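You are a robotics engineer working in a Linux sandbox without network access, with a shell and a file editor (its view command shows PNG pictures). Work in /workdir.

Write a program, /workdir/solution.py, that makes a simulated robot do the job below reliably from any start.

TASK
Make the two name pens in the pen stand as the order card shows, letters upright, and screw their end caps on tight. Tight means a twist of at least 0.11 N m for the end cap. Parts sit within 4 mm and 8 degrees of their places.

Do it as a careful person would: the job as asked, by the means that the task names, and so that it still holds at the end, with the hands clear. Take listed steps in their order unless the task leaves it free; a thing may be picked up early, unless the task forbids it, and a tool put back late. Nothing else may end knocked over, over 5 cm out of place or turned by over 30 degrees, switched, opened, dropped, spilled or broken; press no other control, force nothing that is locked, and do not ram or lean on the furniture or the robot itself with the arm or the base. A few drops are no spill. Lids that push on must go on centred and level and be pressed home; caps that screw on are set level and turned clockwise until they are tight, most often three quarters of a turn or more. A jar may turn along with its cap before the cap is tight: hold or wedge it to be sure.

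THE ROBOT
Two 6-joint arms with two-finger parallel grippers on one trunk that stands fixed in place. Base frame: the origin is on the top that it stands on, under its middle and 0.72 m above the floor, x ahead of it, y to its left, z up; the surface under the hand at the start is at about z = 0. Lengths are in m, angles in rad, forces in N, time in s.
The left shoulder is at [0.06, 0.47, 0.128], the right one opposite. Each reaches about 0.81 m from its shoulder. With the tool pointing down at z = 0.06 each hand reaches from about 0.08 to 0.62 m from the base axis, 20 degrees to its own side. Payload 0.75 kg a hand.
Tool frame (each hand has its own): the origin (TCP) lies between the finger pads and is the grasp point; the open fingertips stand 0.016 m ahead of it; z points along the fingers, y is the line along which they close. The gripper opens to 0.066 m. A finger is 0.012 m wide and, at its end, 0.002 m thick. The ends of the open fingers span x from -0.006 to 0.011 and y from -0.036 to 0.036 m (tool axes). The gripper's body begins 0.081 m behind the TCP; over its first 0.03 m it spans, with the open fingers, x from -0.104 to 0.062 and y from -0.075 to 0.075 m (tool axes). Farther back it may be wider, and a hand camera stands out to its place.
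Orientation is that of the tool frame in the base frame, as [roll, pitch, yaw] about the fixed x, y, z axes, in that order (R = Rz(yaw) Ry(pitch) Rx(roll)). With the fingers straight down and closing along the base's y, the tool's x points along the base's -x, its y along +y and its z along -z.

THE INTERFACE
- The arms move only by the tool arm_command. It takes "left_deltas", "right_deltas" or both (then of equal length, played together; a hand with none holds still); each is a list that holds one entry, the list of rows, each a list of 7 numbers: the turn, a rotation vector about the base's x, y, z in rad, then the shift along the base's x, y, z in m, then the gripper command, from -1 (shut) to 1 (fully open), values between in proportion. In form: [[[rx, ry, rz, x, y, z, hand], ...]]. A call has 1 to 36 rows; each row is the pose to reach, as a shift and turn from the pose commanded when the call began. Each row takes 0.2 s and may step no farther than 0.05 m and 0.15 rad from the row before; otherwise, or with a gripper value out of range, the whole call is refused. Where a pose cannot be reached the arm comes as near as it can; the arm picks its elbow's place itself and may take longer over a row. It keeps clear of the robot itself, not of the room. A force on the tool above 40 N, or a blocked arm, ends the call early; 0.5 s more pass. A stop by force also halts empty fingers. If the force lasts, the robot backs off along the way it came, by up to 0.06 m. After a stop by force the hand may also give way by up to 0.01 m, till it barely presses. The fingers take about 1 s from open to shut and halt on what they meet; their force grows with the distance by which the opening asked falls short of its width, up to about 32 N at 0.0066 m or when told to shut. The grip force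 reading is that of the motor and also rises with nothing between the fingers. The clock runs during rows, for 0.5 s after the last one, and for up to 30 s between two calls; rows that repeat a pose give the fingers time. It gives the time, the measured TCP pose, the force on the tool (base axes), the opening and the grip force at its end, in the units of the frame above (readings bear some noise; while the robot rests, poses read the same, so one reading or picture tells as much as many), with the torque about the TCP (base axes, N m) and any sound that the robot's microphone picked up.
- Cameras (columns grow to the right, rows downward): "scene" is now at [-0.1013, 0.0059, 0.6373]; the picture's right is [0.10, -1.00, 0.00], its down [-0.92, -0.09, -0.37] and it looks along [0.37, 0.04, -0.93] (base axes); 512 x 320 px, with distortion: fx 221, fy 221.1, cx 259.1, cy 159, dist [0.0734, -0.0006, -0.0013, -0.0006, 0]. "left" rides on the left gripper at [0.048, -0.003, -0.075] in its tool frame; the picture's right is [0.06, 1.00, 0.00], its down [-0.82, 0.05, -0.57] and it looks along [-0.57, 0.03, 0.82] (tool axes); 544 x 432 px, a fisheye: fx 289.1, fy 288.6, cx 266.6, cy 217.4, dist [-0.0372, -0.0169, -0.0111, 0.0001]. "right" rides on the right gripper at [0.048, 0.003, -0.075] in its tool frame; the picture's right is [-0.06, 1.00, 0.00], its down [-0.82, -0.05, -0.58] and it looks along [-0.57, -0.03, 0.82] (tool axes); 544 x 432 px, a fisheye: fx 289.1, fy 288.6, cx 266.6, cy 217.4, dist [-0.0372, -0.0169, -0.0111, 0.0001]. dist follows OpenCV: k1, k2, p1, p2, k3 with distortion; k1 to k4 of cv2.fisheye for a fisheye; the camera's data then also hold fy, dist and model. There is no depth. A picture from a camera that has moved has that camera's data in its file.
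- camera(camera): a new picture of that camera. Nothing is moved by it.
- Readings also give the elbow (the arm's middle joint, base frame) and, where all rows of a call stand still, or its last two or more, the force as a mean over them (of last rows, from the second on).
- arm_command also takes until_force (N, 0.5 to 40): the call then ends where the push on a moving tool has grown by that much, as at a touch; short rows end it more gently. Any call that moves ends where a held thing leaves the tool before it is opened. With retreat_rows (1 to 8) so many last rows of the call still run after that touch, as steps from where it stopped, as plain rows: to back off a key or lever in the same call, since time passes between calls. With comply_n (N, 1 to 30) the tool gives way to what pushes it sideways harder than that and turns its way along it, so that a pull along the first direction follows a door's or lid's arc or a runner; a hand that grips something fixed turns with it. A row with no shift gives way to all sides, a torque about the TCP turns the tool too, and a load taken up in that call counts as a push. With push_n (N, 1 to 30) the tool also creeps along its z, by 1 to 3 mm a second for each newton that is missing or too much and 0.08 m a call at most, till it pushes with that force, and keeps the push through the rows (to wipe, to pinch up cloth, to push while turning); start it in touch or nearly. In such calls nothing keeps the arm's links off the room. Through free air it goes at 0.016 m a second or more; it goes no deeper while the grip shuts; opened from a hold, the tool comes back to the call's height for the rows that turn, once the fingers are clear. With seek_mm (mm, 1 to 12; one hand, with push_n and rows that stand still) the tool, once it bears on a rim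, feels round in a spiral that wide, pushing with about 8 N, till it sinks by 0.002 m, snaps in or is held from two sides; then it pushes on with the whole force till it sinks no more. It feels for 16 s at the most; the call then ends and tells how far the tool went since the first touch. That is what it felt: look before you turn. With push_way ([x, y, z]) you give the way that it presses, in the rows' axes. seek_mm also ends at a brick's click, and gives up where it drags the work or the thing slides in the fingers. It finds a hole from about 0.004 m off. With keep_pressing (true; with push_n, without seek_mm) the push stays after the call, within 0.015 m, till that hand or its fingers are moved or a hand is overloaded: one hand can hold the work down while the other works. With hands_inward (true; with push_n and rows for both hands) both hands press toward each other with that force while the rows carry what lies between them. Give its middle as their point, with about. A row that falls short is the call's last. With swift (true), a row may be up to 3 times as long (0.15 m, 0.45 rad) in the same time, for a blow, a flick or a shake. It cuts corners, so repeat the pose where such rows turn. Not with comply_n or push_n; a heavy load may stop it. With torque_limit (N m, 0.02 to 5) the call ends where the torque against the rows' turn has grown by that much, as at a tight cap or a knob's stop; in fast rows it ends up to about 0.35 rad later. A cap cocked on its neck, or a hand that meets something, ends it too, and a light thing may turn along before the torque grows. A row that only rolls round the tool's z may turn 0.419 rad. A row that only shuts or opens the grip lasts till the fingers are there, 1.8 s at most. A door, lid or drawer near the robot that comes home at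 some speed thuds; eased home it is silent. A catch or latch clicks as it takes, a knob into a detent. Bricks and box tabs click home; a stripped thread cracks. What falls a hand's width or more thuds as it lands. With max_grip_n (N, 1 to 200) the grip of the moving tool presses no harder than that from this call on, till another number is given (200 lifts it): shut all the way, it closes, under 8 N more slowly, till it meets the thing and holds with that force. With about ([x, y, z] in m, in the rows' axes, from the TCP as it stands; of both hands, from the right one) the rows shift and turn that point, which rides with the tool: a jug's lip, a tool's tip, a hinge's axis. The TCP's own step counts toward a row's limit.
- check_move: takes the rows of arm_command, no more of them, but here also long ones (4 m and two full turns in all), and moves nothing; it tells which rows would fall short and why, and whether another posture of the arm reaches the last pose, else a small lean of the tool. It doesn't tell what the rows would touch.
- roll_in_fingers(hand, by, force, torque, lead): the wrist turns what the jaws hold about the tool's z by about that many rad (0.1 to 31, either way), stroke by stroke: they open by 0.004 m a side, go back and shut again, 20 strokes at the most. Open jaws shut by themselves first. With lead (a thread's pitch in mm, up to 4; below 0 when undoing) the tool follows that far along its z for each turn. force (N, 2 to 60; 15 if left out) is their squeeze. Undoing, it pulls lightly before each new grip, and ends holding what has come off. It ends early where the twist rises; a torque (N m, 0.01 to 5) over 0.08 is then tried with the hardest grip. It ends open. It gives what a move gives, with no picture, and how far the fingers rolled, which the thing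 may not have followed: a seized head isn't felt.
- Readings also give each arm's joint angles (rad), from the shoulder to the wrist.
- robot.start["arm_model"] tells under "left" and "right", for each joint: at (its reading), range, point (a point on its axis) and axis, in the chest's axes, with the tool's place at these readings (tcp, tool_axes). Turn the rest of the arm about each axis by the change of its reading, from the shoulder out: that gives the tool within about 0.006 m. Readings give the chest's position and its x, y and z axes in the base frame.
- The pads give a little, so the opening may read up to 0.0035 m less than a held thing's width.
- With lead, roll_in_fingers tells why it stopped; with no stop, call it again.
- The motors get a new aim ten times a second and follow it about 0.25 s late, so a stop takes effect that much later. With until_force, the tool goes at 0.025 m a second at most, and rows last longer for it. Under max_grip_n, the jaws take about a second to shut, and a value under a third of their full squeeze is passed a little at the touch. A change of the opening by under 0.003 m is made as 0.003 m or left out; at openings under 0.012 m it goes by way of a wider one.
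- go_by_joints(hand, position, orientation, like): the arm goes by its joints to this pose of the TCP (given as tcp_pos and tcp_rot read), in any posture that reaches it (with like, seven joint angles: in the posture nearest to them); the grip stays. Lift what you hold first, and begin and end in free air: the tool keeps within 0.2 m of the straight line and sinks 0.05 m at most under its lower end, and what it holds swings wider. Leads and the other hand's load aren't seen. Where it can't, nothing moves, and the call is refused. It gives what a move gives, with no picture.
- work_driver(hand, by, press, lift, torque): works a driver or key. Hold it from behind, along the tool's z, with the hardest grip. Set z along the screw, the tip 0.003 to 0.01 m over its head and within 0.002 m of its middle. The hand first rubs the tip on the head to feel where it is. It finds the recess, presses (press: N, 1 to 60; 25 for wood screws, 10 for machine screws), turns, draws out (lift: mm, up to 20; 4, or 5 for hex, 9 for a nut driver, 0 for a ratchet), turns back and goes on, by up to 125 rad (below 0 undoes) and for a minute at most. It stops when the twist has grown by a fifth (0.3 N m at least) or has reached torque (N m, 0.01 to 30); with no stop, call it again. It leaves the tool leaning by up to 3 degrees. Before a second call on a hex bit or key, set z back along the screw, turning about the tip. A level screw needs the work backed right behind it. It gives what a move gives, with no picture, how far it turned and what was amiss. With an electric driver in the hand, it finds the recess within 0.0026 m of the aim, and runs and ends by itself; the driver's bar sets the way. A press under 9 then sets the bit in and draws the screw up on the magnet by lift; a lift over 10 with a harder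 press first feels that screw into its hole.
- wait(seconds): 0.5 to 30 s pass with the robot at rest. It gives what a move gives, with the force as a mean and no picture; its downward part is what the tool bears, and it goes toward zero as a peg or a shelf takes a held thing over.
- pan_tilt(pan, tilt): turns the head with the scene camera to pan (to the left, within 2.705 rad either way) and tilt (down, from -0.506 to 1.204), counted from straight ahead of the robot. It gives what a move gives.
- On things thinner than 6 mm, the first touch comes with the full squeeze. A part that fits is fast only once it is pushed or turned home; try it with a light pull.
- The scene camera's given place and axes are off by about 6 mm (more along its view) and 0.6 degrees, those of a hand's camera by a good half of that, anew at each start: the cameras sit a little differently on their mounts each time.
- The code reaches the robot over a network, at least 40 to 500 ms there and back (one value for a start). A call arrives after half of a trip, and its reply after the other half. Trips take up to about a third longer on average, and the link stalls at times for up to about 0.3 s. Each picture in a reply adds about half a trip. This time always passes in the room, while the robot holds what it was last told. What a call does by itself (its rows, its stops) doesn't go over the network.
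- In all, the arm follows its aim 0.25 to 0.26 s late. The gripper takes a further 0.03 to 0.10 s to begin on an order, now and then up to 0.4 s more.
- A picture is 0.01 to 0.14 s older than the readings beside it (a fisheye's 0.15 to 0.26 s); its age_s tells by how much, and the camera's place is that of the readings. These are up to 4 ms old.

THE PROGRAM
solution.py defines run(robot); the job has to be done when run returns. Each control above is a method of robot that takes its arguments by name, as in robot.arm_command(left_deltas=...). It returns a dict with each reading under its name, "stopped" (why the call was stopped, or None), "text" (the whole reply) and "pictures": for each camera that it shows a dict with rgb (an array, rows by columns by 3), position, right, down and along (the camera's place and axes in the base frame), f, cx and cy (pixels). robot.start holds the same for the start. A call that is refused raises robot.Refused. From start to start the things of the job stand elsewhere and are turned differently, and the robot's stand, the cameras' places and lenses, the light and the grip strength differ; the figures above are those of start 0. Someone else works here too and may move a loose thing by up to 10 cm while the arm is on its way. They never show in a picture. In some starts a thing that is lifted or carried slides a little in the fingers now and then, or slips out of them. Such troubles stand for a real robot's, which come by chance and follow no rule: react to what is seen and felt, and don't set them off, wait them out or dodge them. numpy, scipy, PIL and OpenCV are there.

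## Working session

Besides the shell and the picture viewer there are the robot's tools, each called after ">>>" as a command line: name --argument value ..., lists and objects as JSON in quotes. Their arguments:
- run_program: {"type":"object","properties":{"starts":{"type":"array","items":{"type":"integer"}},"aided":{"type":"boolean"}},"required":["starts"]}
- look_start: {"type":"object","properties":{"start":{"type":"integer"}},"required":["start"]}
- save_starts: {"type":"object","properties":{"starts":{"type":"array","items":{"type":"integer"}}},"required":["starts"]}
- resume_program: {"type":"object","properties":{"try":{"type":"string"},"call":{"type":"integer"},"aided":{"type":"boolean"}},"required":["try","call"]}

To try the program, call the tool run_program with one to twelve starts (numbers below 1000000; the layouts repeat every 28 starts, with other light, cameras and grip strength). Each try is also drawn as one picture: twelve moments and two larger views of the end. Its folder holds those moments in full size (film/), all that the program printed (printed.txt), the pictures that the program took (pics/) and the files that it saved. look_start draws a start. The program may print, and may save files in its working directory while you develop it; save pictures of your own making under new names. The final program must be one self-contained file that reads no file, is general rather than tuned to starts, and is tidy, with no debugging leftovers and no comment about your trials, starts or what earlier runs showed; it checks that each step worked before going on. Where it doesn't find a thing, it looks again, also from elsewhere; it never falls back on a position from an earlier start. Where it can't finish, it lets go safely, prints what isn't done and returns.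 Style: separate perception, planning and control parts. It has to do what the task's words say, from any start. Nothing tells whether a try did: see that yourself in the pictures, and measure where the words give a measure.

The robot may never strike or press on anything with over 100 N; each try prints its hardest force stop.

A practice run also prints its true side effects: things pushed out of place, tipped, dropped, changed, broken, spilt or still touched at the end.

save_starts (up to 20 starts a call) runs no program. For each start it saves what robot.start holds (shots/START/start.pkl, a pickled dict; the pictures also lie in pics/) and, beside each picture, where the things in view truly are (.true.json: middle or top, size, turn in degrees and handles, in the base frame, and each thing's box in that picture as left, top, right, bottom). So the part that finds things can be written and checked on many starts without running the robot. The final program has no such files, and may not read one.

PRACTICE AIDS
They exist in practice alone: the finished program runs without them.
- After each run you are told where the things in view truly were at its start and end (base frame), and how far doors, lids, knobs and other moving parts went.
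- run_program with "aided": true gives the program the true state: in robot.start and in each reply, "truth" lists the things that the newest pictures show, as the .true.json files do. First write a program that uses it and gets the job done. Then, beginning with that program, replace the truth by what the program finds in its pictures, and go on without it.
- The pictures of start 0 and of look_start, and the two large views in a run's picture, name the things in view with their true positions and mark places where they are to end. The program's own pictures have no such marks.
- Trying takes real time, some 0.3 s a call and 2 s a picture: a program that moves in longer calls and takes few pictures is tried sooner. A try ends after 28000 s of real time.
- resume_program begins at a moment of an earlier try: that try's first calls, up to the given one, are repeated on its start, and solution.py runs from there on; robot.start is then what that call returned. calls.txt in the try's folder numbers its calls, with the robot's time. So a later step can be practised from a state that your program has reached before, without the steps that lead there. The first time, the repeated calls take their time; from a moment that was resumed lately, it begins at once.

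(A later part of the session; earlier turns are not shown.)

View /workdir/v/a.png

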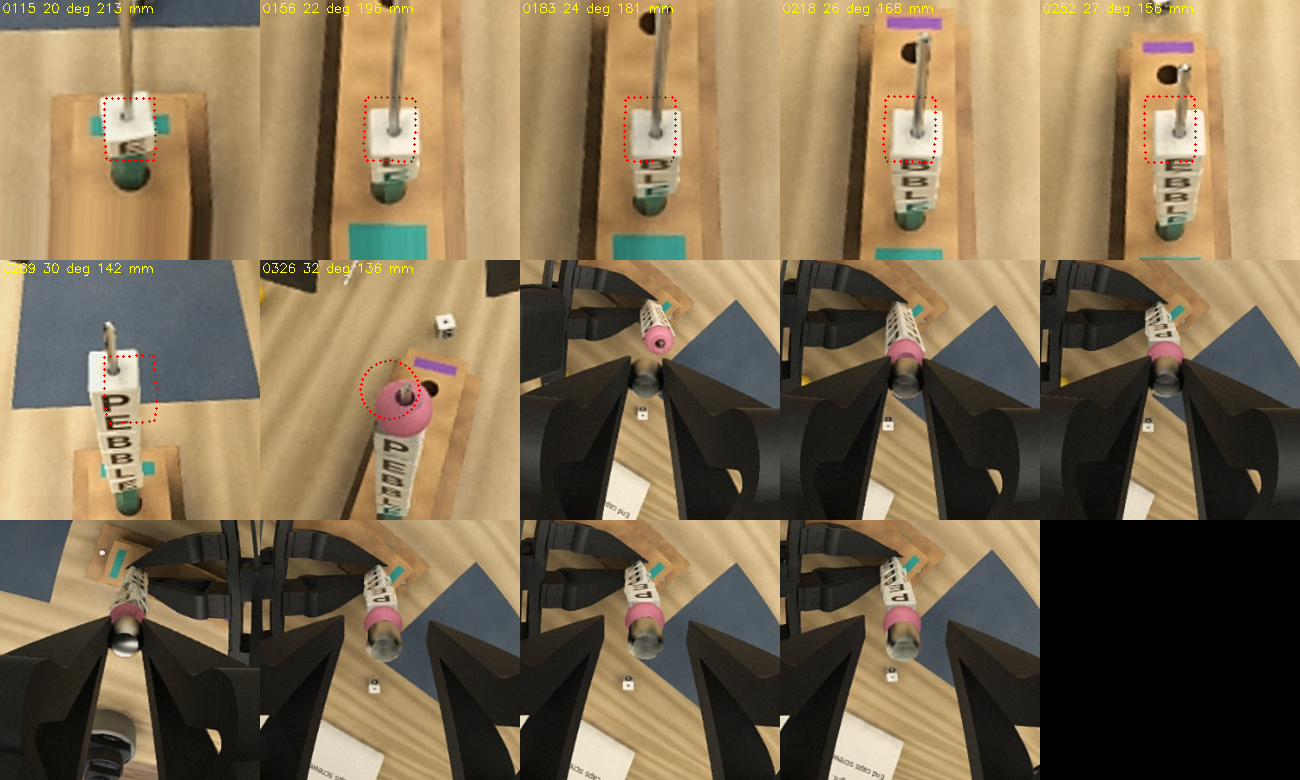

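```bash
cd /workdir && wc -l src/* && cat src/10_geometry.py src/25_parts.py src/50_space.py
```

```text
  165 src/10_geometry.py
  105 src/20_camera.py
  123 src/25_parts.py
   90 src/30_outline.py
   48 src/35_room.py
   93 src/45_letters.py
  192 src/48_bench.py
   74 src/48_closeups.py
  111 src/49_calibration.py
  215 src/50_space.py
  239 src/55_moves.py
  208 src/60_arm.py
   86 src/70_workshop.py
  289 src/75_skills.py
   72 src/80_job.py
 2110 total
import copy
import itertools
from contextlib import suppress
from dataclasses import dataclass, field
from functools import cached_property

import cv2
import numpy as np
from scipy import ndimage
from scipy.optimize import least_squares, linear_sum_assignment
from scipy.sparse.csgraph import dijkstra
from scipy.spatial.distance import cdist
from scipy.spatial.transform import Rotation

# ============================================================================
# Geometry
# ============================================================================

X, Y, UP = np.eye(3)
SIDES = ("left", "right")


def unit(v):
    v = np.asarray(v, float)
    return v / np.linalg.norm(v, axis=-1, keepdims=True)


def wrap(angle, period=2 * np.pi):
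    return (angle + period / 2) % period - period / 2


def heading(v):
    return np.arctan2(v[..., 1], v[..., 0])


def level(yaw):
    """The horizontal unit vector with this heading."""
    return np.stack([np.cos(yaw), np.sin(yaw), np.zeros_like(yaw)], -1)


def rotation(vector):
    return Rotation.from_rotvec(np.array(vector, float)).as_matrix()


def rotation_vector(matrix):
    return Rotation.from_matrix(matrix).as_rotvec()


def axis_turn(axis, angle):
    """Rotation matrices about a coordinate axis, for any array of angles."""
    angle = np.asarray(angle, float)
    i, j = (axis + 1) % 3, (axis + 2) % 3
    m = np.zeros(angle.shape + (3, 3))
    m[..., axis, axis] = 1
    m[..., i, i] = m[..., j, j] = np.cos(angle)
    m[..., j, i] = np.sin(angle)
    m[..., i, j] = -np.sin(angle)
    return m


def tool_frame(yaw, tilt=0.0, twist=0.0):
    """Fingers down, then leant by tilt toward the heading yaw; the camera trails."""
    return axis_turn(2, yaw) @ axis_turn(1, np.pi - np.asarray(tilt)) @ axis_turn(2, twist)


def apply(matrices, vectors):
    return np.einsum("...ij,...j->...i", matrices, vectors)


def transpose(matrices):
    return np.swapaxes(matrices, -1, -2)


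class Kinematics:
    """Closed-form model of one arm, with the errors that calibration finds in it.

    Joints: waist, shoulder, elbow, forearm roll, wrist pitch, wrist twist. The
    wrist pitch is kept positive, so that no path crosses the wrist's singularity.
    """

    JOINTS = [0, 1, 3, 4, 5, 6]
    ERROR_SPREAD = np.repeat([0.003, 0.005, 0.015, 0.05, 0.008, 0.003, 0.0015], 3)

    def __init__(self, model, chest):
        at, limits, point, axis = (np.array(model[key])[self.JOINTS] for key in ("at", "range", "point", "axis"))
        upper, fore, hand = point[2] - point[1], point[4] - point[2], np.array(model["tcp"]) - point[4]
        self.signs = np.sign([axis[0, 2], 1, 1, axis[3] @ fore, 1, axis[5] @ hand])
        self.shoulder = point[1] + chest
        self.lengths = np.linalg.norm([upper, fore, hand], axis=1)
        self.crook = np.arctan2(upper @ level(at[0] * self.signs[0]), upper[2]) - at[1]
        self.low, self.high = limits[:, 0] + 0.1, limits[:, 1] - 0.1
        self.low[[2, 4]] = 0.45, 0.3
        self.set_errors(0 * self.ERROR_SPREAD)

    def set_errors(self, errors):
        """Camera shift and turn, six joint offsets, base turn and shift, three link lengths."""
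        self.errors = errors
        self.offsets, self.base_turn, self.true_shoulder = errors[6:12], rotation(errors[12:15]), self.shoulder + errors[15:18]
        self.true_lengths = self.lengths + errors[18:]

    def forward(self, q, lengths):
        """Elbow, wrist, TCP and tool frame, from the shoulder."""
        waist = axis_turn(2, q[..., 0])
        elbow = lengths[0] * (waist @ axis_turn(1, q[..., 1] + self.crook))[..., 2]
        forearm = waist @ axis_turn(1, q[..., 1] + q[..., 2])
        wrist = elbow + lengths[1] * forearm[..., 2]
        frame = forearm @ axis_turn(2, q[..., 3]) @ axis_turn(1, q[..., 4]) @ axis_turn(2, q[..., 5])
        return elbow, wrist, wrist + lengths[2] * frame[..., 2], frame

    def inverse(self, tcp, frame, lengths):
        """Joints for a pose given from the shoulder; NaN where it is out of reach."""
        upper, fore, hand = lengths
        wrist = tcp - hand * frame[..., 2]
        out, up = np.hypot(wrist[..., 0], wrist[..., 1]), wrist[..., 2]
        with np.errstate(invalid="ignore"):
            bend = np.arccos((out ** 2 + up ** 2 - upper ** 2 - fore ** 2) / (2 * upper * fore))
        lean = np.arctan2(out, up) - np.arctan2(fore * np.sin(bend), upper + fore * np.cos(bend))
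        waist = heading(wrist)
        m = transpose(axis_turn(2, waist) @ axis_turn(1, lean + bend)) @ frame
        return np.stack(np.broadcast_arrays(
            waist, lean - self.crook, bend + self.crook, np.arctan2(m[..., 1, 2], m[..., 0, 2]),
            np.arccos(np.clip(m[..., 2, 2], -1, 1)), np.arctan2(m[..., 2, 1], -m[..., 2, 0])), -1)

    def read_pose(self, q):
        """The tool's pose as the robot itself reckons it."""
        _, _, tcp, frame = self.forward(q, self.lengths)
        return self.shoulder + tcp, frame

    def read_joints(self, position, frame):
        return self.inverse(position - self.shoulder, frame, self.lengths)

    def links(self, q):
        """True elbow, wrist, TCP and tool frame."""
        *points, frame = self.forward(q + self.offsets, self.true_lengths)
        return *(point @ self.base_turn.T + self.true_shoulder for point in points), self.base_turn @ frame

    def pose(self, q):
        return self.links(q)[2:]

    def joints(self, position, frame):
        """Joint readings at which the tool truly has this pose."""
        tcp = (position - self.true_shoulder) @ self.base_turn
        return self.inverse(tcp, self.base_turn.T @ frame, self.true_lengths) - self.offsets

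    def room(self, q):
        """Angle left to the nearest joint limit; negative if there is none."""
        return np.nan_to_num(np.minimum(q - self.low, self.high - q), nan=-1.0).min(-1)

    def sag(self, q):
        """How far the soft joints give under the arm's own weight."""
        elbow, wrist, tcp, _ = self.forward(q, self.lengths)
        out, sag = level(q[..., 0]), np.zeros(np.shape(q))
        on_elbow = ((1.3 * (wrist - elbow) + 0.35 * (tcp - wrist)) * out).sum(-1)
        sag[..., 1] = 0.003 + 0.015 * (on_elbow + 2.2 * (elbow * out).sum(-1))
        sag[..., 2] = 0.022 * on_elbow
        slope, roll, pitch = q[..., 1] + q[..., 2], q[..., 3], q[..., 4]
        sag[..., 3] = -0.008 * np.sin(slope) * np.sin(roll) * np.sin(pitch)
        sag[..., 4] = 0.008 * (np.cos(slope) * np.sin(pitch) + np.sin(slope) * np.cos(roll) * np.cos(pitch))
        return sag

    def jacobian(self, q, point):
        """Motion of a point that rides with the tool, per joint."""
        position, frame = self.pose(q + 1e-5 * np.vstack([np.zeros(6), np.eye(6)]))
        moved = position + frame @ point
        return (moved[1:] - moved[0]).T / 1e-5


# ---- The parts, and how they look


def tones(rgb):
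    """Brightness, greenness and blueness on a log scale; all are zero for bare wood."""
    logs = np.log((np.maximum(rgb, 0) + 10) / (WOOD + 10))
    return logs.mean(-1), logs[..., 1] - logs[..., 0], logs[..., 2] - logs[..., 0]


def colour_range(light=(-9, 9), green=(-9, 9), blue=(-9, 9)):
    """A function that tells, from 0 to 1, whether colours lie within these tones."""
    def likeness(rgb):
        inside = [np.minimum(tone - low, high - tone) for tone, (low, high) in zip(tones(rgb), (light, green, blue))]
        return np.clip(0.5 + np.min(inside, 0) / 0.16, 0, 1)
    return likeness


def turned_shape(profile, sides=24):
    """Corner points of a body of revolution, from (radius, height) pairs in mm."""
    ring = level(np.arange(sides) * 2 * np.pi / sides)
    return 1e-3 * np.vstack([ring * radius + UP * height for radius, height in profile])


def round_bead_shape(radius, height):
    return turned_shape([(np.sqrt(radius ** 2 - z ** 2), z) for z in np.linspace(-height / 2, height / 2, 11)])


@dataclass(frozen=True, eq=False)
class Kind:
    """A sort of part. Its frame lies in the middle of what is gripped, z up along the hole or rod."""
    name: str
    width: float
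    height: float
    shape: np.ndarray
    colour: object
    lengths: tuple    # least and greatest extents of its patch of colour in a picture
    breadths: tuple
    least_score: float    # of a fit that can be believed


WHITE = colour_range(light=(-0.5, 9), green=(0.0, 0.32), blue=(0.23, 0.54))
GREY = colour_range(light=(-0.9, 9), green=(0.0, 0.32), blue=(0.18, 0.54))
DARK = colour_range(light=(-9, -0.75))
BARE_WOOD = colour_range(light=(-0.75, 0.4), green=(-0.14, 0.14), blue=(-0.3, 0.22))
MAT = colour_range(light=(-1.0, -0.15), green=(0.1, 0.4), blue=(0.48, 0.9))
BARREL = turned_shape([(5.9, -32), (5.9, 32)])

CUBE = Kind("letter bead", 0.015, 0.015, 0.0075 * np.array(list(itertools.product((-1, 1), repeat=3))),
            WHITE, (0.0135, 0.029), (0.011, 0.024), 0.72)
PINK = Kind("pink bead", 0.018, 0.014, round_bead_shape(9, 14),
            colour_range(light=(-1.2, 9), green=(-0.9, -0.17), blue=(-0.22, 0.3)), (0.013, 0.024), (0.010, 0.022), 0.4)
YELLOW = Kind("yellow bead", 0.026, 0.022, round_bead_shape(13, 22),
              colour_range(light=(-1.3, 9), green=(-0.2, 0.2), blue=(-9, -0.45)), (0.019, 0.033), (0.016, 0.031), 0.4)
CAP = Kind("end cap", 0.014, 0.014, turned_shape([(6.7, -7), (6.7, 3), (6.1, 5), (4.8, 6.4), (2.8, 7)]),
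           GREY, (0.006, 0.0165), (0.004, 0.014), 0.3)
TEAL = Kind("teal pen", 0.011, 0.064, BARREL, colour_range(green=(0.42, 9), blue=(0.45, 9)), (0.042, 0.078), (0.006, 0.02), 0.4)
PURPLE = Kind("purple pen", 0.011, 0.064, BARREL, colour_range(light=(-1.2, 9), green=(-9, -0.03), blue=(0.28, 9)),
              (0.042, 0.078), (0.006, 0.02), 0.4)
PENS = (TEAL, PURPLE)
KINDS = (CUBE, PINK, YELLOW, CAP, TEAL, PURPLE)

# What the order card shows on each pen, from the barrel up; a letter stands for its bead.
ORDER = {TEAL: [*"ELBBEP", PINK], PURPLE: [YELLOW, *"TOOS", YELLOW]}


def resting_height(kind):
    return (kind.width if kind in PENS else kind.height) / 2


@dataclass
class Spot:
    """A patch of a part's colour, in the camera's axes; sizes are angles."""
    kind: Kind
    direction: np.ndarray
    length: float
    breadth: float
    on_table: float    # the share of its surroundings that is bare table


def find_spots(view):
    smooth = cv2.GaussianBlur(view.rgb, (0, 0), 0.6)
    table, spots = np.maximum(BARE_WOOD(smooth), MAT(smooth)), []
    for kind in KINDS:
        mask = (kind.colour(smooth) > 0.5).astype(np.uint8)
        if kind is CUBE:
            bright = (tones(smooth)[0] > 0.1).astype(np.uint8)
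            mask &= cv2.dilate(bright, np.ones((31, 31), np.uint8)) & (bright | cv2.morphologyEx(mask, cv2.MORPH_OPEN, np.ones((3, 3), np.uint8)))
        for contour in cv2.findContours(mask, cv2.RETR_LIST, cv2.CHAIN_APPROX_SIMPLE)[0]:
            if not 0.5 <= -cv2.contourArea(contour, oriented=True) < 20000:
                continue
            corners = (cv2.convexHull(contour) + [[0.5, 0], [0, 0.5], [-0.5, 0], [0, -0.5]]).reshape(-1, 2)
            if not view.holds(corners, 2).all():
                continue
            rays = view.directions(corners)
            ahead = unit(rays.mean(0))
            across = unit(np.cross(Y, ahead))
            axes = np.array([across, np.cross(ahead, across)])
            hull = cv2.convexHull((1000 * rays @ axes.T / (rays @ ahead)[:, None]).astype(np.float32))
            m = cv2.moments(hull)
            spreads, ways = np.linalg.eigh(np.array([[m["mu20"], m["mu11"]], [m["mu11"], m["mu02"]]]) / m["m00"])
            breadth, length = np.sqrt(14 * spreads) / 1000
            middle = np.array([m["m10"], m["m01"]]) / m["m00"] / 1000
            ring = middle + (level(np.arange(24) / 24 * 2 * np.pi)[:, :2] * (0.5 * np.array([breadth, length]) + 0.5 * breadth + 0.008)) @ ways.T
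            around = ndimage.map_coordinates(table, view.pixels(ahead + ring @ axes).T[::-1], order=0, mode="nearest")
            spots.append(Spot(kind, unit(ahead + middle @ axes), length, breadth, around.mean()))
    return spots


def sightings(view, slack=0.0):
    """(spot, place on the table) for the spots that have the size of their kind there."""
    found = []
    for spot in view.spots:
        kind = spot.kind
        place = view.at_height(spot.direction, 0.0135 if kind in (CUBE, CAP) else resting_height(kind))
        place[2] = resting_height(kind)
        distance = np.linalg.norm(place - view.position)
        loose = 1 + slack + 50 * view.pixel_size(place)
        if distance < 1.0 and spot.on_table > (0.7 if kind is CAP else 0.4) and all(low / loose < size * distance < high * loose for size, (low, high)
                                  in ((spot.length, kind.lengths), (spot.breadth, kind.breadths))):
            found.append((spot, place))
    return found


# ============================================================================
# Planning
# ============================================================================

# Balls (x, y, z, radius in mm, tool frame) that cover a finger and the hand's body.
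FINGER_BALLS = 1e-3 * np.array([
    [1, 1.5, 13.5, 2.5], [4, 1.5, 13.5, 2.5], [7, 1.5, 13.5, 2.5], [-1, 3, 6, 4.5], [8, 3, 6, 4.5],
    [-2, 5, -4, 7], [9, 5, -4, 7], [-6, 9, -19, 10], [11, 9, -19, 10],
    [-10, 14, -40, 15], [14, 14, -40, 15], [-10, 14, -62, 18], [14, 14, -62, 18]])
BODY_BALLS = 1e-3 * np.array(
    [[x, y, -92, 21] for x in (-14, 12) for y in (-62, -31, 0, 31, 62)]
    + [[51, 0, -84, 16], [42, 0, -112, 24], [-82, -10, -108, 28], [-82, 10, -108, 28], [-48, 0, -122, 26],
       [0, 0, -130, 42], [0, 0, -165, 38], [0, 0, -200, 38]])
NO_BALLS = np.zeros((0, 4))


def hand_balls(opening):
    finger = FINGER_BALLS + [0, opening / 2, 0, 0]
    return np.vstack([finger, finger * [1, -1, 1, 1], BODY_BALLS])


def arm_balls(kin, q, hand):
    """Centres and radii of balls that cover the hand and the forearm."""
    elbow, wrist, tcp, frame = kin.links(q)
    fore = elbow[..., None, :] + np.linspace(0, 1, 7)[:-1, None] * (wrist - elbow)[..., None, :]
    centres = np.concatenate([tcp[..., None, :] + hand[:, :3] @ transpose(frame), fore], -2)
    return centres, np.concatenate([hand[:, 3], [0.055, 0.05, 0.04, 0.04, 0.04, 0.04]])


def whole_arm_balls(kin, q, hand):
    """An arm as an obstacle for the other."""
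    return np.vstack([np.column_stack(arm_balls(kin, q, hand)), balls_along(kin.shoulder, kin.links(q)[0], 0.055)])


def park_posture(kin):
    yaw = -0.1 * np.sign(kin.shoulder[1])
    return kin.read_joints(kin.shoulder + 0.21 * level(yaw) + 0.08 * UP, tool_frame(yaw, 0.0))


def balls_along(a, b, radius):
    count = int(np.linalg.norm(np.subtract(b, a)) / max(radius, 0.004)) + 2
    return np.column_stack([np.linspace(a, b, count), np.full(count, radius)])


def box_gaps(outside):
    """Signed distances from a box, given those from each pair of its sides along the first axis."""
    return np.linalg.norm(np.maximum(outside, 0), axis=0) + np.minimum(outside.max(0), 0)


def keep_out_gaps(kin, q, hand):
    """How far the hand is from the zone round the arm's base that the robot will not let it enter."""
    tcp, frame = kin.read_pose(q)
    centres = tcp[..., None, :] + hand[:, :3] @ transpose(frame)
    outside = np.stack([np.linalg.norm((centres - kin.shoulder)[..., :2], axis=-1) - 0.116, centres[..., 2] - 0.086])
    return box_gaps(outside) - hand[:, 3]


@dataclass
class Space:
    """What an arm must keep clear of, besides the table."""
    balls: np.ndarray      # x, y, z, radius
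    columns: np.ndarray    # x, y, radius, top
    boxes: list            # centre, axes, half sizes

    def gaps(self, centres, radii, floor=0.0):
        """The least gap for each set of balls; floor is the height at which each meets the table."""
        flat = centres.reshape(-1, 3)
        outside = np.stack([cdist(flat[:, :2], self.columns[:, :2]) - self.columns[:, 2], flat[:, 2:] - self.columns[:, 3]])
        gap = box_gaps(outside).min(1)
        for centre, axes, half in self.boxes:
            gap = np.minimum(gap, box_gaps((np.abs((flat - centre) @ axes) - half).T))
        near = self.balls[((self.balls[:, :3] > flat.min(0) - 0.15) & (self.balls[:, :3] < flat.max(0) + 0.15)).all(1)]
        if len(near):
            gap = np.minimum(gap, (cdist(flat, near[:, :3]) - near[:, 3]).min(1))
        return (np.minimum(gap.reshape(centres.shape[:-1]), centres[..., 2] - floor) - radii).min(-1)

    def clearance(self, kin, q, hand, on_table=False):
        """The least gap of an arm in each posture; on_table lets the fingertips come down to the table."""
        centres, radii = arm_balls(kin, q, hand)
        floor = np.where(on_table & (radii < 0.012), -0.03, 0.0)
        elbow = centres[..., len(hand), :]
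        upper_arm = segment_gaps(kin.shoulder, elbow, centres[..., :len(hand), :])[0] - hand[:, 3] - 0.04
        return np.minimum(self.gaps(centres, radii, floor), np.minimum(upper_arm, keep_out_gaps(kin, q, hand)).min(-1))


JOINT_LEVERS = np.array([0.5, 0.5, 0.4, 0.15, 0.2, 0.1])


def joint_line(a, b, step=0.015):
    return np.linspace(a, b, int(np.abs(b - a) @ JOINT_LEVERS / step) + 2)


def find_route(kin, hand, space, start, goal, rng, margin=0.03):
    """A short chain of postures whose straight joint lines are free, or None.

    The margin is asked for in full only away from the two ends.
    """
    ends = np.array([start, goal])
    (end_places, end_frames), end_gaps = kin.pose(ends), space.clearance(kin, ends, hand)

    def free(q):
        away = np.maximum(cdist(kin.pose(q)[0], end_places) - 0.01, 0)
        return space.clearance(kin, q, hand) >= np.minimum(margin, (end_gaps - 0.003 + 0.15 * away).min(1))

    def with_free(nodes, extra):
        extra = np.clip(extra[np.isfinite(extra).all(1)], kin.low, kin.high)
        return np.vstack([nodes, extra[free(extra)][:25]])

    lifted = kin.joints(end_places + np.array([0.05, 0.1, 0.17, 0.25])[:, None, None] * UP, end_frames).reshape(-1, 6)
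    nodes, known = with_free(ends, np.vstack([lifted, park_posture(kin)])), {}
    for spread in (0.0, 0.05, 0.1, 0.03, 0.2, 0.1, 0.3, 0.4):
        if spread:
            first, second = rng.choice(nodes[:10], (2, 120))
            between = first + rng.uniform(0, 1, (120, 1)) * (second - first)
            nodes = with_free(nodes, between + rng.normal(0, spread, (120, 6)) / (JOINT_LEVERS + 0.2))
        cost = cdist(nodes * JOINT_LEVERS, nodes * JOINT_LEVERS) + 0.03
        cost += 2 * spread * cost ** 2
        for _ in range(80):
            for (i, j), is_free in known.items():
                if not is_free:
                    cost[i, j] = cost[j, i] = 0
            before = dijkstra(cost, indices=0, return_predecessors=True)[1]
            if before[1] < 0:
                break
            chain = [1]
            while chain[0]:
                chain.insert(0, before[chain[0]])
            for edge in zip(chain, chain[1:]):
                if edge not in known:
                    known[edge] = free(joint_line(*nodes[list(edge)])).all()
                if not known[edge]:
                    break
            else:
                return nodes[chain]
    return None


def sight_postures(arm, target, rng, azimuth, elevation, distance, off_axis=0.55, count=6000):
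    """Random postures whose camera sees the target from within these ranges."""
    azimuths, elevations, distances = (rng.uniform(*span, count) for span in (azimuth, elevation, distance))
    outward = level(azimuths) * np.cos(elevations)[:, None] + UP * np.sin(elevations)[:, None]
    facing = axis_turn(2, azimuths) @ axis_turn(1, -np.pi / 2 - elevations) @ axis_turn(2, rng.uniform(-np.pi, np.pi, count))
    aside = np.column_stack([rng.uniform(-off_axis, off_axis, (count, 2)), np.zeros(count)])
    tools = facing @ rotation(aside) @ arm.mount[1].T
    q = arm.kin.joints(target + outward * distances[:, None] - tools @ arm.mount[0], tools)
    return q[arm.kin.room(q) > 0.05]


def segment_gaps(start, end, points):
    """How far sets of points are from line segments, and how far along these."""
    line, offset = end - start, points - np.asarray(start)[..., None, :]
    share = np.clip(np.einsum("...bi,...i->...b", offset, line) / (line * line).sum(-1)[..., None], 0, 1)
    return np.linalg.norm(offset - share[..., None] * line[..., None, :], axis=-1), share


def sight_gaps(cameras, target, centres, radii):
    """How far, seen at the target, the lines of sight pass by sets of balls."""
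    gaps, share = segment_gaps(cameras, target, centres)
    return ((gaps - radii) / np.maximum(share, 0.3)).min(-1)


def in_sight(arm, q, points):
    """For each posture and point: whether the camera frames it, clear of the open fingers."""
    (camera, axes), (tcp, tool) = arm.camera_pose(q), arm.kin.pose(q)
    framed = arm.lens.holds(arm.lens.pixels((points - camera[:, None]) @ axes), 20)
    fingers = hand_balls(arm.opening)[:2 * len(FINGER_BALLS)]
    return framed & (sight_gaps(arm.mount[0], (points - tcp[:, None]) @ tool, fingers[:, :3], fingers[:, 3]) > 0.01)


def survey_postures(arm, space, marks, cells, rng, count):
    """Postures that between them show these cells of the table and tell most about the arm's errors."""
    q = np.vstack([sight_postures(arm, target, rng, (-np.pi, np.pi), (0.7, 1.4), (0.16, 0.32), count=60)
                   for target in np.vstack([marks, cells[::3]])])
    q = q[arm.kin.pose(q)[1][:, 2, 2] < -0.45]
    q = rng.permutation(q[space.clearance(arm.kin, q, hand_balls(arm.FULL_OPENING)) > 0.06])[:400]
    cameras = arm.camera_pose(q)[0]
    covers = in_sight(arm, q, cells) & (cdist(cameras, cells) < 0.36)
    sharpness = in_sight(arm, q, marks) / (0.0003 + 0.002 * cdist(cameras, marks) ** 0.5 * (1 + cdist(cameras, marks) ** 2 / 0.2))

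    def lines(errors):
        arm.kin.set_errors(errors)
        position, frame = arm.camera_pose(q)
        return unit((marks - position[:, None]) @ frame) * sharpness[..., None]

    errors = arm.kin.errors
    slopes = np.stack([lines(errors + 0.01 * step) for step in np.diag(Kinematics.ERROR_SPREAD)], -1)
    slopes = (slopes - lines(errors)[..., None]).reshape(len(q), -1, len(errors)) / 0.01
    gains = transpose(slopes) @ slopes
    known, worth, chosen = np.eye(len(errors)), np.full(len(cells), 25 / len(cells)), []
    for _ in range(count):
        chosen.append(np.argmax(np.linalg.slogdet(known + gains)[1] + covers @ worth))
        known, worth = known + gains[chosen[-1]], worth * np.where(covers[chosen[-1]], 0.5, 1)
    tour, left = [arm.q], list(q[np.unique(chosen)])
    while left:
        tour.append(left.pop(int(np.argmin(np.abs(np.array(left) - tour[-1]).max(1)))))
    return tour[1:]


def witness_posture(arm, space, target, way, rng):
    """A posture whose camera looks at the target from the side of a heading, or None."""
    q = np.vstack([sight_postures(arm, target, rng, way + side * np.pi / 2 + np.array([-0.85, 0.85]), (0.1, 0.8), (0.11, 0.32))
                   for side in (1, -1)])
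    q = q[in_sight(arm, q, target + np.outer([0, 0.025], UP)).all(1)]
    lines = arm.camera_pose(q)[0] - target
    order = np.argsort(np.linalg.norm(lines, axis=1) + 0.15 * np.abs(np.cos(heading(lines) - way)))
    for batch in np.array_split(order, len(order) // 300 + 1):
        if len(batch):
            sight = target + 0.012 * UP + np.linspace(0.035, 0.3, 50)[:, None] * unit(lines[batch])[:, None]
            radii = np.where(np.linspace(0.035, 0.3, 50) < np.linalg.norm(lines[batch], axis=1)[:, None], 0.008, -1.0)
            good = (space.clearance(arm.kin, q[batch], arm.hand()) > 0.02) & (space.gaps(sight, radii) > 0)
            if good.any():
                return q[batch][good][0]
    return None
```

```bash
cd /workdir && cat src/55_moves.py
```

```text
# ---- Choosing the arm and the grip for a part

YAWS = np.radians(np.arange(0, 360, 15))
TILTS = np.round(np.arange(-0.7, 0.71, 0.1), 1)
HOVER = 0.04                 # how far above a part the hand stops to look
SIDE_STEP = 0.025            # how far to each side of the rod it goes to look at that
PEN_GRIP = 0.014             # from the middle of the barrel up to where it is held
SEATED = 0.047               # height of the middle of the barrel in the stand
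STEADY_POINT = np.array([0.004, 0, 0.009])    # where the barrel lies in the hand that steadies it
STROKE = 1.8                 # the wrist screws a cap from minus to plus this angle


def open_width(kind):
    return kind.width + 0.02


@dataclass
class Hold:
    """A part's pose in the tool's frame."""
    kind: Kind
    point: np.ndarray
    turn: np.ndarray
    letters: np.ndarray = None

    def balls(self):
        return Part(self.kind, self.point, self.turn).balls()

    def tool_pose(self, position, frame):
        """The pose of the tool that gives the part this one."""
        tool = frame @ self.turn.T
        return position - tool @ self.point, tool

    def foot(self):
        """The middle of the part's lower end."""
        return self.point - self.turn[:, 2] * self.kind.height / 2

    def tilt(self):
        """Of the tool, when the part is upright."""
        return np.arctan2(-self.turn[0, 2], -self.turn[2, 2])


def hold_for(part, tool):
    """How a part on the table comes to lie in the fingers, whose tips just clear the table."""
    down, turn = -tool[2], tool.T @ part.frame
    x, clear = (0.002, 0.0025) if part.kind is CAP else (0.004, 0.0015 if part.kind is CUBE else 0.0005)
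    z = 0.016 - (part.position[2] - clear - max((np.array([-0.001, 0.009]) - x) * down[0])) / down[2]
    return Hold(part.kind, np.array([x, 0, max(z, 0.008)]) - turn[:, 2] * PEN_GRIP * (part.kind in PENS), turn)


def grips(part, skew=0.0):
    """Sets of tool frames; those of a set hold the part alike, but for a turn about its own axis."""
    axis = part.frame[:, 2]
    if abs(axis[2]) < 0.8:
        return [tool_frame(heading(way * axis)[None] + skew, tilt) for way in (1, -1) for tilt in TILTS]
    yaws = heading(part.frame[:, 0]) + (YAWS[::6] if part.kind is CUBE else YAWS)
    return [tool_frame(yaws + skew, tilt) for tilt in TILTS]


def effort(arm, space, hand, positions, frames, shifts, on_table=False):
    """How cramped each tool pose is, with these shifts from it; infinite where it cannot be taken."""
    q = arm.kin.joints(positions[:, None] + shifts, frames[:, None])
    room, costs = arm.kin.room(q).min(1), np.full(len(q), np.inf)
    if (room > 0).any():
        q, gaps = q[room > 0], space.clearance(arm.kin, q[room > 0], hand, on_table).min(1)
        cost = 0.01 / gaps.clip(1e-6, 0.04) + 0.05 / (room[room > 0] + 0.02) + 0.1 * np.abs(q[:, 0, 3]) + 0.1 / np.sin(q[:, 0, 4])
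        costs[room > 0] = np.where(gaps > 0.0015, cost, np.inf)
    return costs


def least(costs, choices):
    best = np.argmin(costs)
    return costs[best], choices[best]


@dataclass
class Plan:
    """A grip on a part; unless it is direct, the part has to be set down and taken anew."""
    cost: float
    arm: object
    tool: np.ndarray
    direct: bool = False


def cheapest(plans):
    return min(plans, key=lambda plan: plan.cost, default=Plan(np.inf, None, None))


class Planner:
    """Rates the ways to bring a part to its pen, with the other arm parked."""

    def __init__(self, arms, bench, pen, part=None):
        self.arms, self.bench, self.pen, self.part = arms, bench, pen, part
        self.hole, self.stops = bench.holes[pen] * [1, 1, 0], None

    def space(self, arm, without, other_balls=None):
        kin = arm.partner.kin
        parked = whole_arm_balls(kin, park_posture(kin), hand_balls(0.066))
        return self.bench.space([parked if other_balls is None else other_balls], [self.part, *without])

    def ahead(self, kind):
        """A planner for the time when a part of this kind is due."""
        standing = self.bench.order[:self.bench.order.index(self.pen) + (kind is not self.pen)]
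        return Planner(self.arms, self.bench.foreseen(standing, self.bench.parts), self.pen, self.part)

    def on_table(self, arm, hold, positions, frames):
        """The effort of taking a part from, or setting it in, each of these poses."""
        return effort(arm, self.space(arm, []), hand_balls(open_width(hold.kind)), *hold.tool_pose(positions, frames),
                      np.outer([0, 0.02, HOVER + 0.01], UP), on_table=True)

    def at_pen(self, arm, hold):
        """Frames that the part can have at the stand, and the effort of each."""
        kind, tilt, frames = hold.kind, hold.tilt(), axis_turn(2, YAWS)
        hand, space = hand_balls(open_width(kind)), self.space(arm, [self.pen])
        if kind is CAP:
            return [self.for_screwing(arm, hold)[0] if abs(tilt) < 0.05 else np.inf], [None]
        if kind in PENS:
            best_tilt, leeway, height = 1.1, 0.25, SEATED + 0.003
            shifts = np.outer([0, 0.03, 0.07], UP)
        else:
            best_tilt, leeway, height = 0.38, 0.39, ROD_TOP
            frames = frames[::6] @ self.bench.stand_frame() if kind is CUBE else frames
            sides = SIDE_STEP * (frames @ hold.turn[1])[:, None]
            shifts = np.outer([-0.025, 0.035, 0.035], UP) + np.array([0, 1, -1])[:, None] * sides
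        if abs(tilt - best_tilt) > leeway:
            return [np.inf], [None]
        costs = effort(arm, space, hand, *hold.tool_pose(self.hole + height * UP, frames), shifts)
        return costs + abs(tilt - best_tilt), frames

    def for_screwing(self, arm, hold):
        """The least effort, the posture in which the cap sits on its rod, and the frame of the steadying hand."""
        hand, helper = hand_balls(open_width(CAP)), arm.partner
        seated = arm.kin.joints(self.hole + (ROD_TOP + 0.002 + hold.point[2]) * UP, tool_frame(0.0))
        if not np.isfinite(seated).all():
            return np.inf, None, None
        sweep = np.column_stack([np.tile(seated[:5], (9, 1)), np.linspace(-STROKE, STROKE, 9)])
        cost = effort(arm, self.space(arm, [self.pen]), hand, *arm.kin.pose(sweep), np.outer([0, 0.012], UP)).max()
        swept = np.vstack([whole_arm_balls(arm.kin, q, hand) for q in sweep])
        tools = np.vstack([tool_frame(np.radians(np.arange(0, 360, 5)), tilt) for tilt in (1.1, 1.2, 1.3)])
        places = self.hole + (SEATED + PEN_GRIP) * UP - tools @ STEADY_POINT
        back = -np.array([0, 0.02, 0.045])[:, None] * unit(tools[:, None, :, 2] * [1, 1, 0])
        help_cost, tool = least(effort(helper, self.space(helper, [self.pen], swept), hand, places, tools, back), tools)
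        return cost + help_cost, sweep[0], tool

    def for_standing(self, arm, hold, rng):
        """The tool's frame over the hole, and a posture in which the other hand looks on; None if there are none."""
        hole = self.bench.holes[self.pen]
        for cost, frame in sorted(zip(*self.at_pen(arm, hold)), key=lambda option: option[0]):
            if np.isfinite(cost):
                tool = frame @ hold.turn.T
                postures = arm.kin.joints(hole - tool @ hold.foot() + np.outer([-0.025, 0.01, 0.045], UP), tool)
                space = self.bench.space([arm.whole_balls(q) for q in postures])
                q = witness_posture(arm.partner, space, hole, heading(tool[:, 2]), rng)
                if q is not None:
                    return tool, q
        return None, None

    def picks(self, skew=0.0):
        """The best plan for each way of holding the part that an arm can take."""
        for arm, tools in itertools.product(self.arms, grips(self.part, skew)):
            hold = hold_for(self.part, tools[0])
            cost, tool = least(self.on_table(arm, hold, self.part.position, tools @ hold.turn), tools)
            if np.isfinite(cost):
                yield Plan(cost + 10 * abs(skew), arm, tool)

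    def direct(self):
        return cheapest(Plan(plan.cost + min(self.at_pen(plan.arm, hold_for(self.part, plan.tool))[0]), plan.arm, plan.tool, True)
                        for plan in self.picks())

    def stopovers(self, kind, rng):
        """Free poses on the table, each with the effort of going on from there to the pen."""
        places = grid(resting_height(kind) * UP, X, Y, np.arange(0.1, 0.45, 0.02), np.arange(-0.3, 0.31, 0.02)).reshape(-1, 3)
        places = rng.permutation(places[self.bench.space(without=[self.part]).gaps(places[:, None], 0.0, -1.0) > 0.035])[:150]
        frames = axis_turn(2, rng.uniform(-np.pi, np.pi, len(places)))
        model = Part(kind, resting_height(kind) * UP, pen_frame(0.0) if kind in PENS else np.eye(3))
        costs = np.full(len(places), np.inf)
        for arm, tools in itertools.product(self.arms, grips(model)):
            hold = hold_for(model, tools[0])
            onward = min(self.at_pen(arm, hold)[0])
            if np.isfinite(onward):
                costs = np.minimum(costs, onward + self.on_table(arm, hold, places, frames @ model.frame))
        stops = [Part(kind, place, frame @ model.frame) for place, frame in zip(places, frames)]
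        space = self.bench.space(without=[self.part])
        return [(cost, stop) for cost, stop in zip(costs, stops)
                if np.isfinite(cost) and space.gaps(stop.balls()[:, :3], stop.balls()[:, 3], -1.0) > 0.015]

    def resting_place(self, arm, hold, rng):
        """The least effort of setting a held part down and going on from there, and the pose to set it in."""
        if self.stops is None:
            self.stops = sorted(self.ahead(hold.kind).stopovers(hold.kind, rng), key=lambda entry: entry[0])[:25]
        if not self.stops:
            return np.inf, None
        costs, stops = zip(*self.stops)
        if hold.kind in PENS:
            tilt = lean = wrap(hold.tilt() - np.pi / 2, np.pi)
            yaws = [[heading(stop.frame[:, 2]) + np.pi * (hold.turn[0, 2] > 0)] for stop in stops]
        else:
            lean, tilt = hold.tilt(), np.clip(hold.tilt(), -0.7, 0.7)
            yaws = [heading(stop.frame[:, 0]) + YAWS[::6 if hold.kind is CUBE else 2] for stop in stops]
        frames = tool_frame(np.ravel(yaws), tilt) @ hold.turn
        places = np.repeat([stop.position for stop in stops], len(yaws[0]), 0)
        costs = np.repeat(costs, len(yaws[0])) + self.on_table(arm, hold, places, frames)
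        cost, number = least(costs + 5 * abs(lean - tilt) + 0.5 * abs(tilt - 0.1), range(len(costs)))
        return cost, Part(hold.kind, places[number], frames[number]) if np.isfinite(cost) else None

    def by_stopover(self, rng):
        """A grip from which the part can be set down within easy reach; askew, if it is cramped where it lies."""
        plans = list(self.picks())
        if cheapest(plans).cost > 4:
            plans += [plan for skew in (-0.3, -0.15, 0.15, 0.3) for plan in self.picks(skew)]
        for plan in plans:
            plan.cost += self.resting_place(plan.arm, hold_for(self.part, plan.tool), rng)[0]
        return cheapest(plans)

    def plan(self, rng):
        plan = self.direct()
        if plan.cost > 4 + 4 * (self.part.kind is CAP) + 2 * (self.part.kind in PENS):
            return cheapest([plan, self.by_stopover(rng)])
        return plan

    def plan_ahead(self, rng):
        """A grip to move the part with now, if the pens will be in the way later; else None."""
        later = cheapest(self.ahead(self.part.kind).picks()).cost
        if later > 4 and later > cheapest(self.picks()).cost + 1 or not np.isfinite(later):
            plan = self.by_stopover(rng)
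            return plan if np.isfinite(plan.cost) else None
        return None


def choose_order(arms, bench):
    """The order of the pens that leaves the most room for screwing their caps on."""
    hold = hold_for(Part(CAP, resting_height(CAP) * UP), tool_frame(0.0))

    def screwing(pens):
        later = bench.foreseen(pens, [part for part in bench.parts if bench.pen_of(part) not in (*pens, None)])
        return min(Planner(arms, later, pens[-1]).for_screwing(arm, hold)[0] for arm in arms)

    return min(map(list, itertools.permutations(PENS)), key=lambda pens: screwing(pens[:1]) + screwing(pens))
```

```bash
cd /workdir && cat src/60_arm.py
```

```text
# ============================================================================
# Control
# ============================================================================


class Trouble(Exception):
    """A step did not work."""


class Stopped(Trouble):
    """The robot ended a move early."""


class Head:
    """The scene camera."""

    ERROR_SPREAD = np.repeat([0.007, 0.012], 3)

    def __init__(self, robot, start):
        self.robot, self.errors = robot, np.zeros(6)
        self.gain = white_balance(start["pictures"]["scene"])

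    def camera_pose(self, given):
        frame = rotation(given[..., 3:])
        return given[..., :3] + frame @ self.errors[:3], frame @ rotation(self.errors[3:])

    def look(self):
        return self.view_of(self.robot.camera(camera="scene")["pictures"]["scene"])

    def view_of(self, picture):
        position, frame = given_place(picture)
        return View(picture, self.gain, self, np.concatenate([position, rotation_vector(frame)]))


class Arm:
    """One arm with its gripper and camera, commanded through its joints."""

    FULL_OPENING = 0.066
    FRICTION = np.array([0.003, 0.009, 0.008, 0.004, 0.004, 0.004])    # by which a moving joint trails its command

    def __init__(self, robot, side, start):
        self.robot, self.side = robot, side
        self.kin = Kinematics(start["arm_model"][side], np.array(start["chest position"]))
        self.take_readings(start)
        self.command, self.grip, self.hold = None, 1.0, None
        self.bias = self.drag = np.zeros(6)    # what sag and friction differ by in the present posture
        self.gain, self.lens = white_balance(start["pictures"][side]), View(start["pictures"][side])
        tcp, tool = self.kin.read_pose(self.q)
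        self.mount = (self.lens.position - tcp) @ tool, tool.T @ self.lens.frame
        self.fingertips = self.partner = self.way_out = None

    # ---- state

    def take_readings(self, reply):
        frame = Rotation.from_euler("xyz", reply[self.side + "_tcp_rot"]).as_matrix()
        self.q = self.kin.read_joints(np.array(reply[self.side + "_tcp_pos"]), frame)
        self.opening = reply[self.side + "_grip_width"]

    def pose(self):
        return self.kin.pose(self.q)

    def point(self, local):
        position, frame = self.pose()
        return position + frame @ local

    def camera_in_hand(self):
        return self.mount[0] + self.kin.errors[:3], self.mount[1] @ rotation(self.kin.errors[3:6])

    def camera_pose(self, q):
        (position, frame), (shift, turn) = self.kin.pose(q), self.camera_in_hand()
        return position + frame @ shift, frame @ turn

    def look(self):
        return View(self.robot.camera(camera=self.side)["pictures"][self.side], self.gain, self, self.q)

    def hand(self):
        """Balls that cover the hand and what it holds, in the tool's frame."""
        balls = hand_balls(max(self.opening, (self.grip + 1) / 2 * self.FULL_OPENING))
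        return np.vstack([balls, self.hold.balls()]) if self.hold else balls

    def whole_balls(self, q=None):
        return whole_arm_balls(self.kin, self.q if q is None else q, self.hand())

    # ---- motion

    def send(self, rows, **options):
        rows = np.column_stack([rows, np.full(len(rows), self.grip)])
        try:
            reply = self.robot.arm_command(**{self.side + "_deltas": [rows.tolist()]}, **options)
        except self.robot.Refused as refusal:
            self.command = None
            raise Stopped(refusal) from refusal
        self.take_readings(reply)
        self.partner.take_readings(reply)
        if reply["stopped"]:
            self.command = self.partner.command = None
            raise Stopped(reply["stopped"])
        if any("out of reach" in key for key in reply):
            self.command = None
            raise Stopped(f"the {self.side} arm fell short")

    def set_command(self, q):
        """Rows count from the commanded pose; only the robot's own joint move sets that outright."""
        position, frame = self.kin.read_pose(q)
        with suppress(self.robot.Refused):
            self.take_readings(self.robot.go_by_joints(
                hand=self.side, position=position.tolist(), orientation=Rotation.from_matrix(frame).as_euler("xyz").tolist(),
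                like=np.insert(q * self.kin.signs, 2, 0).tolist()))
        self.command = q

    def known_command(self):
        if self.command is None:
            self.set_command(self.q - self.kin.sag(self.q))
        return self.command

    def play(self, commands, **options):
        """Command one posture per row."""
        for first in range(0, len(commands), 36):
            part = np.array(commands[first:first + 36])
            (origin, frame), (positions, frames) = self.kin.read_pose(self.known_command()), self.kin.read_pose(part)
            self.send(np.column_stack([rotation_vector(frames @ frame.T), positions - origin]), **options)
            self.command = part[-1]

    def follow(self, chain, pace, rest=1):
        """Run along straight joint lines through these postures, at a share of full speed."""
        if not np.isfinite(chain).all():
            raise Trouble(f"the {self.side} arm cannot reach there")
        dense = np.vstack([joint_line(a, b, 0.002)[1:] for a, b in zip([self.q, *chain], chain)])
        ways = np.tanh(np.diff(dense, axis=0, prepend=[self.q]) / 0.0006)
        dense = np.vstack([self.known_command(), dense - self.kin.sag(dense) + self.FRICTION * ways])
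        positions, frames = self.kin.read_pose(dense)
        steps = np.maximum(np.linalg.norm(np.diff(positions, axis=0), axis=1) / 0.045,
                           np.linalg.norm(rotation_vector(frames[1:] @ transpose(frames[:-1])), axis=1) / 0.135)
        steps = np.maximum(steps, np.abs(np.diff(dense, axis=0)).max(1) / 0.2)
        gone = np.concatenate([[0], np.cumsum(steps / pace + 1e-9)])
        marks = np.linspace(0, gone[-1], int(gone[-1]) + 2)[1:]
        rows = np.column_stack([np.interp(marks, gone, joint) for joint in dense.T])
        self.play([*rows] + [rows[-1]] * rest)

    def glide(self, position, frame=None, pace=0.25):
        """Take the tool there on a straight line."""
        start, start_frame = self.pose()
        shares = np.linspace(0, 1, int(np.linalg.norm(position - start) / 0.012) + 2)[1:, None]
        turn = np.zeros(3) if frame is None else rotation_vector(frame @ start_frame.T)
        self.follow(self.kin.joints(start + shares * (position - start), rotation(shares * turn) @ start_frame), pace)

    def leave(self):
        """Go back out of a tight spot to the pose noted on the way in."""
        way_out, self.way_out = self.way_out, None
        if way_out:
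            self.glide(*way_out, pace=0.4)

    def dip_way(self, point):
        """How a point of the tool moves, per unit of height, when the shoulder alone turns."""
        way = self.kin.jacobian(self.q, point)[:, 1]
        return way / way[2]

    def step(self, step):
        """A small step of some joints; the others are relaxed, so that friction holds them."""
        aim, kick = self.q - self.kin.sag(self.q) + self.bias + step, (self.FRICTION + self.drag) * np.sign(step)
        self.play([aim + kick - step / 2] * int(np.abs(step).max() > 0.03) + [aim + kick] * 2 + [aim])

    def nudge(self, point, shift):
        """Move a point of the tool a little, by the wrist and the shoulder or else the elbow; learn from the result."""
        slopes = self.kin.jacobian(self.q, point)
        joints = [1, 3, 4] if abs(np.linalg.det(unit(slopes.T)[[1, 3, 4]])) > 0.4 else [2, 3, 4]
        step = np.zeros(6)
        step[joints] = np.linalg.solve(slopes[:, joints], shift)
        step *= np.abs(step) * np.linalg.norm(slopes, axis=0) > np.repeat([0.001, 0.00025], 3)
        step /= max(1.0, np.abs(step).max() / 0.05)
        expected = self.q + step
        self.step(step)
        short = 0.35 * np.clip(expected - self.q, -0.008, 0.008)
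        self.bias = np.clip(self.bias + short, -0.012, 0.012)
        self.drag = np.clip(self.drag + short * np.sign(step), -self.FRICTION / 2, 0.012)

    def aside(self, point, goal):
        """By how much a dip would take a point of the tool past the goal."""
        miss = goal - self.point(point)
        return np.linalg.norm(miss - miss[2] * self.dip_way(point))

    def centre(self, point, goal, tolerance, hover=0.0, tries=10):
        """Bring a point of the tool to hover over the goal, on the line along which it dips."""
        for _ in range(tries):
            miss = goal + hover * self.dip_way(point) - self.point(point)
            if self.aside(point, goal) < tolerance and abs(miss[2]) < 0.0015:
                return
            self.nudge(point, miss)

    def dip(self, point, depth):
        """Lower a point of the tool by the shoulder alone."""
        self.step(np.eye(6)[1] * np.clip(-depth / self.kin.jacobian(self.q, point)[2, 1], -0.08, 0.08))

    def twist(self, angle, step=0.4, **options):
        """Turn the wrist to this angle."""
        start = self.known_command()
        shares = np.linspace(0, 1, int(abs(angle - start[5]) / step) + 2)[1:, None]
        self.play(start + shares * np.eye(6)[5] * (angle - start[5]), **options)

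    def ask_opening(self, opening):
        """The fingers go there with the next move."""
        self.grip = float(np.clip(2 * opening / self.FULL_OPENING - 1, -1, 1))

    def set_opening(self, opening):
        self.ask_opening(opening)
        self.send(np.zeros((1, 6)))
```

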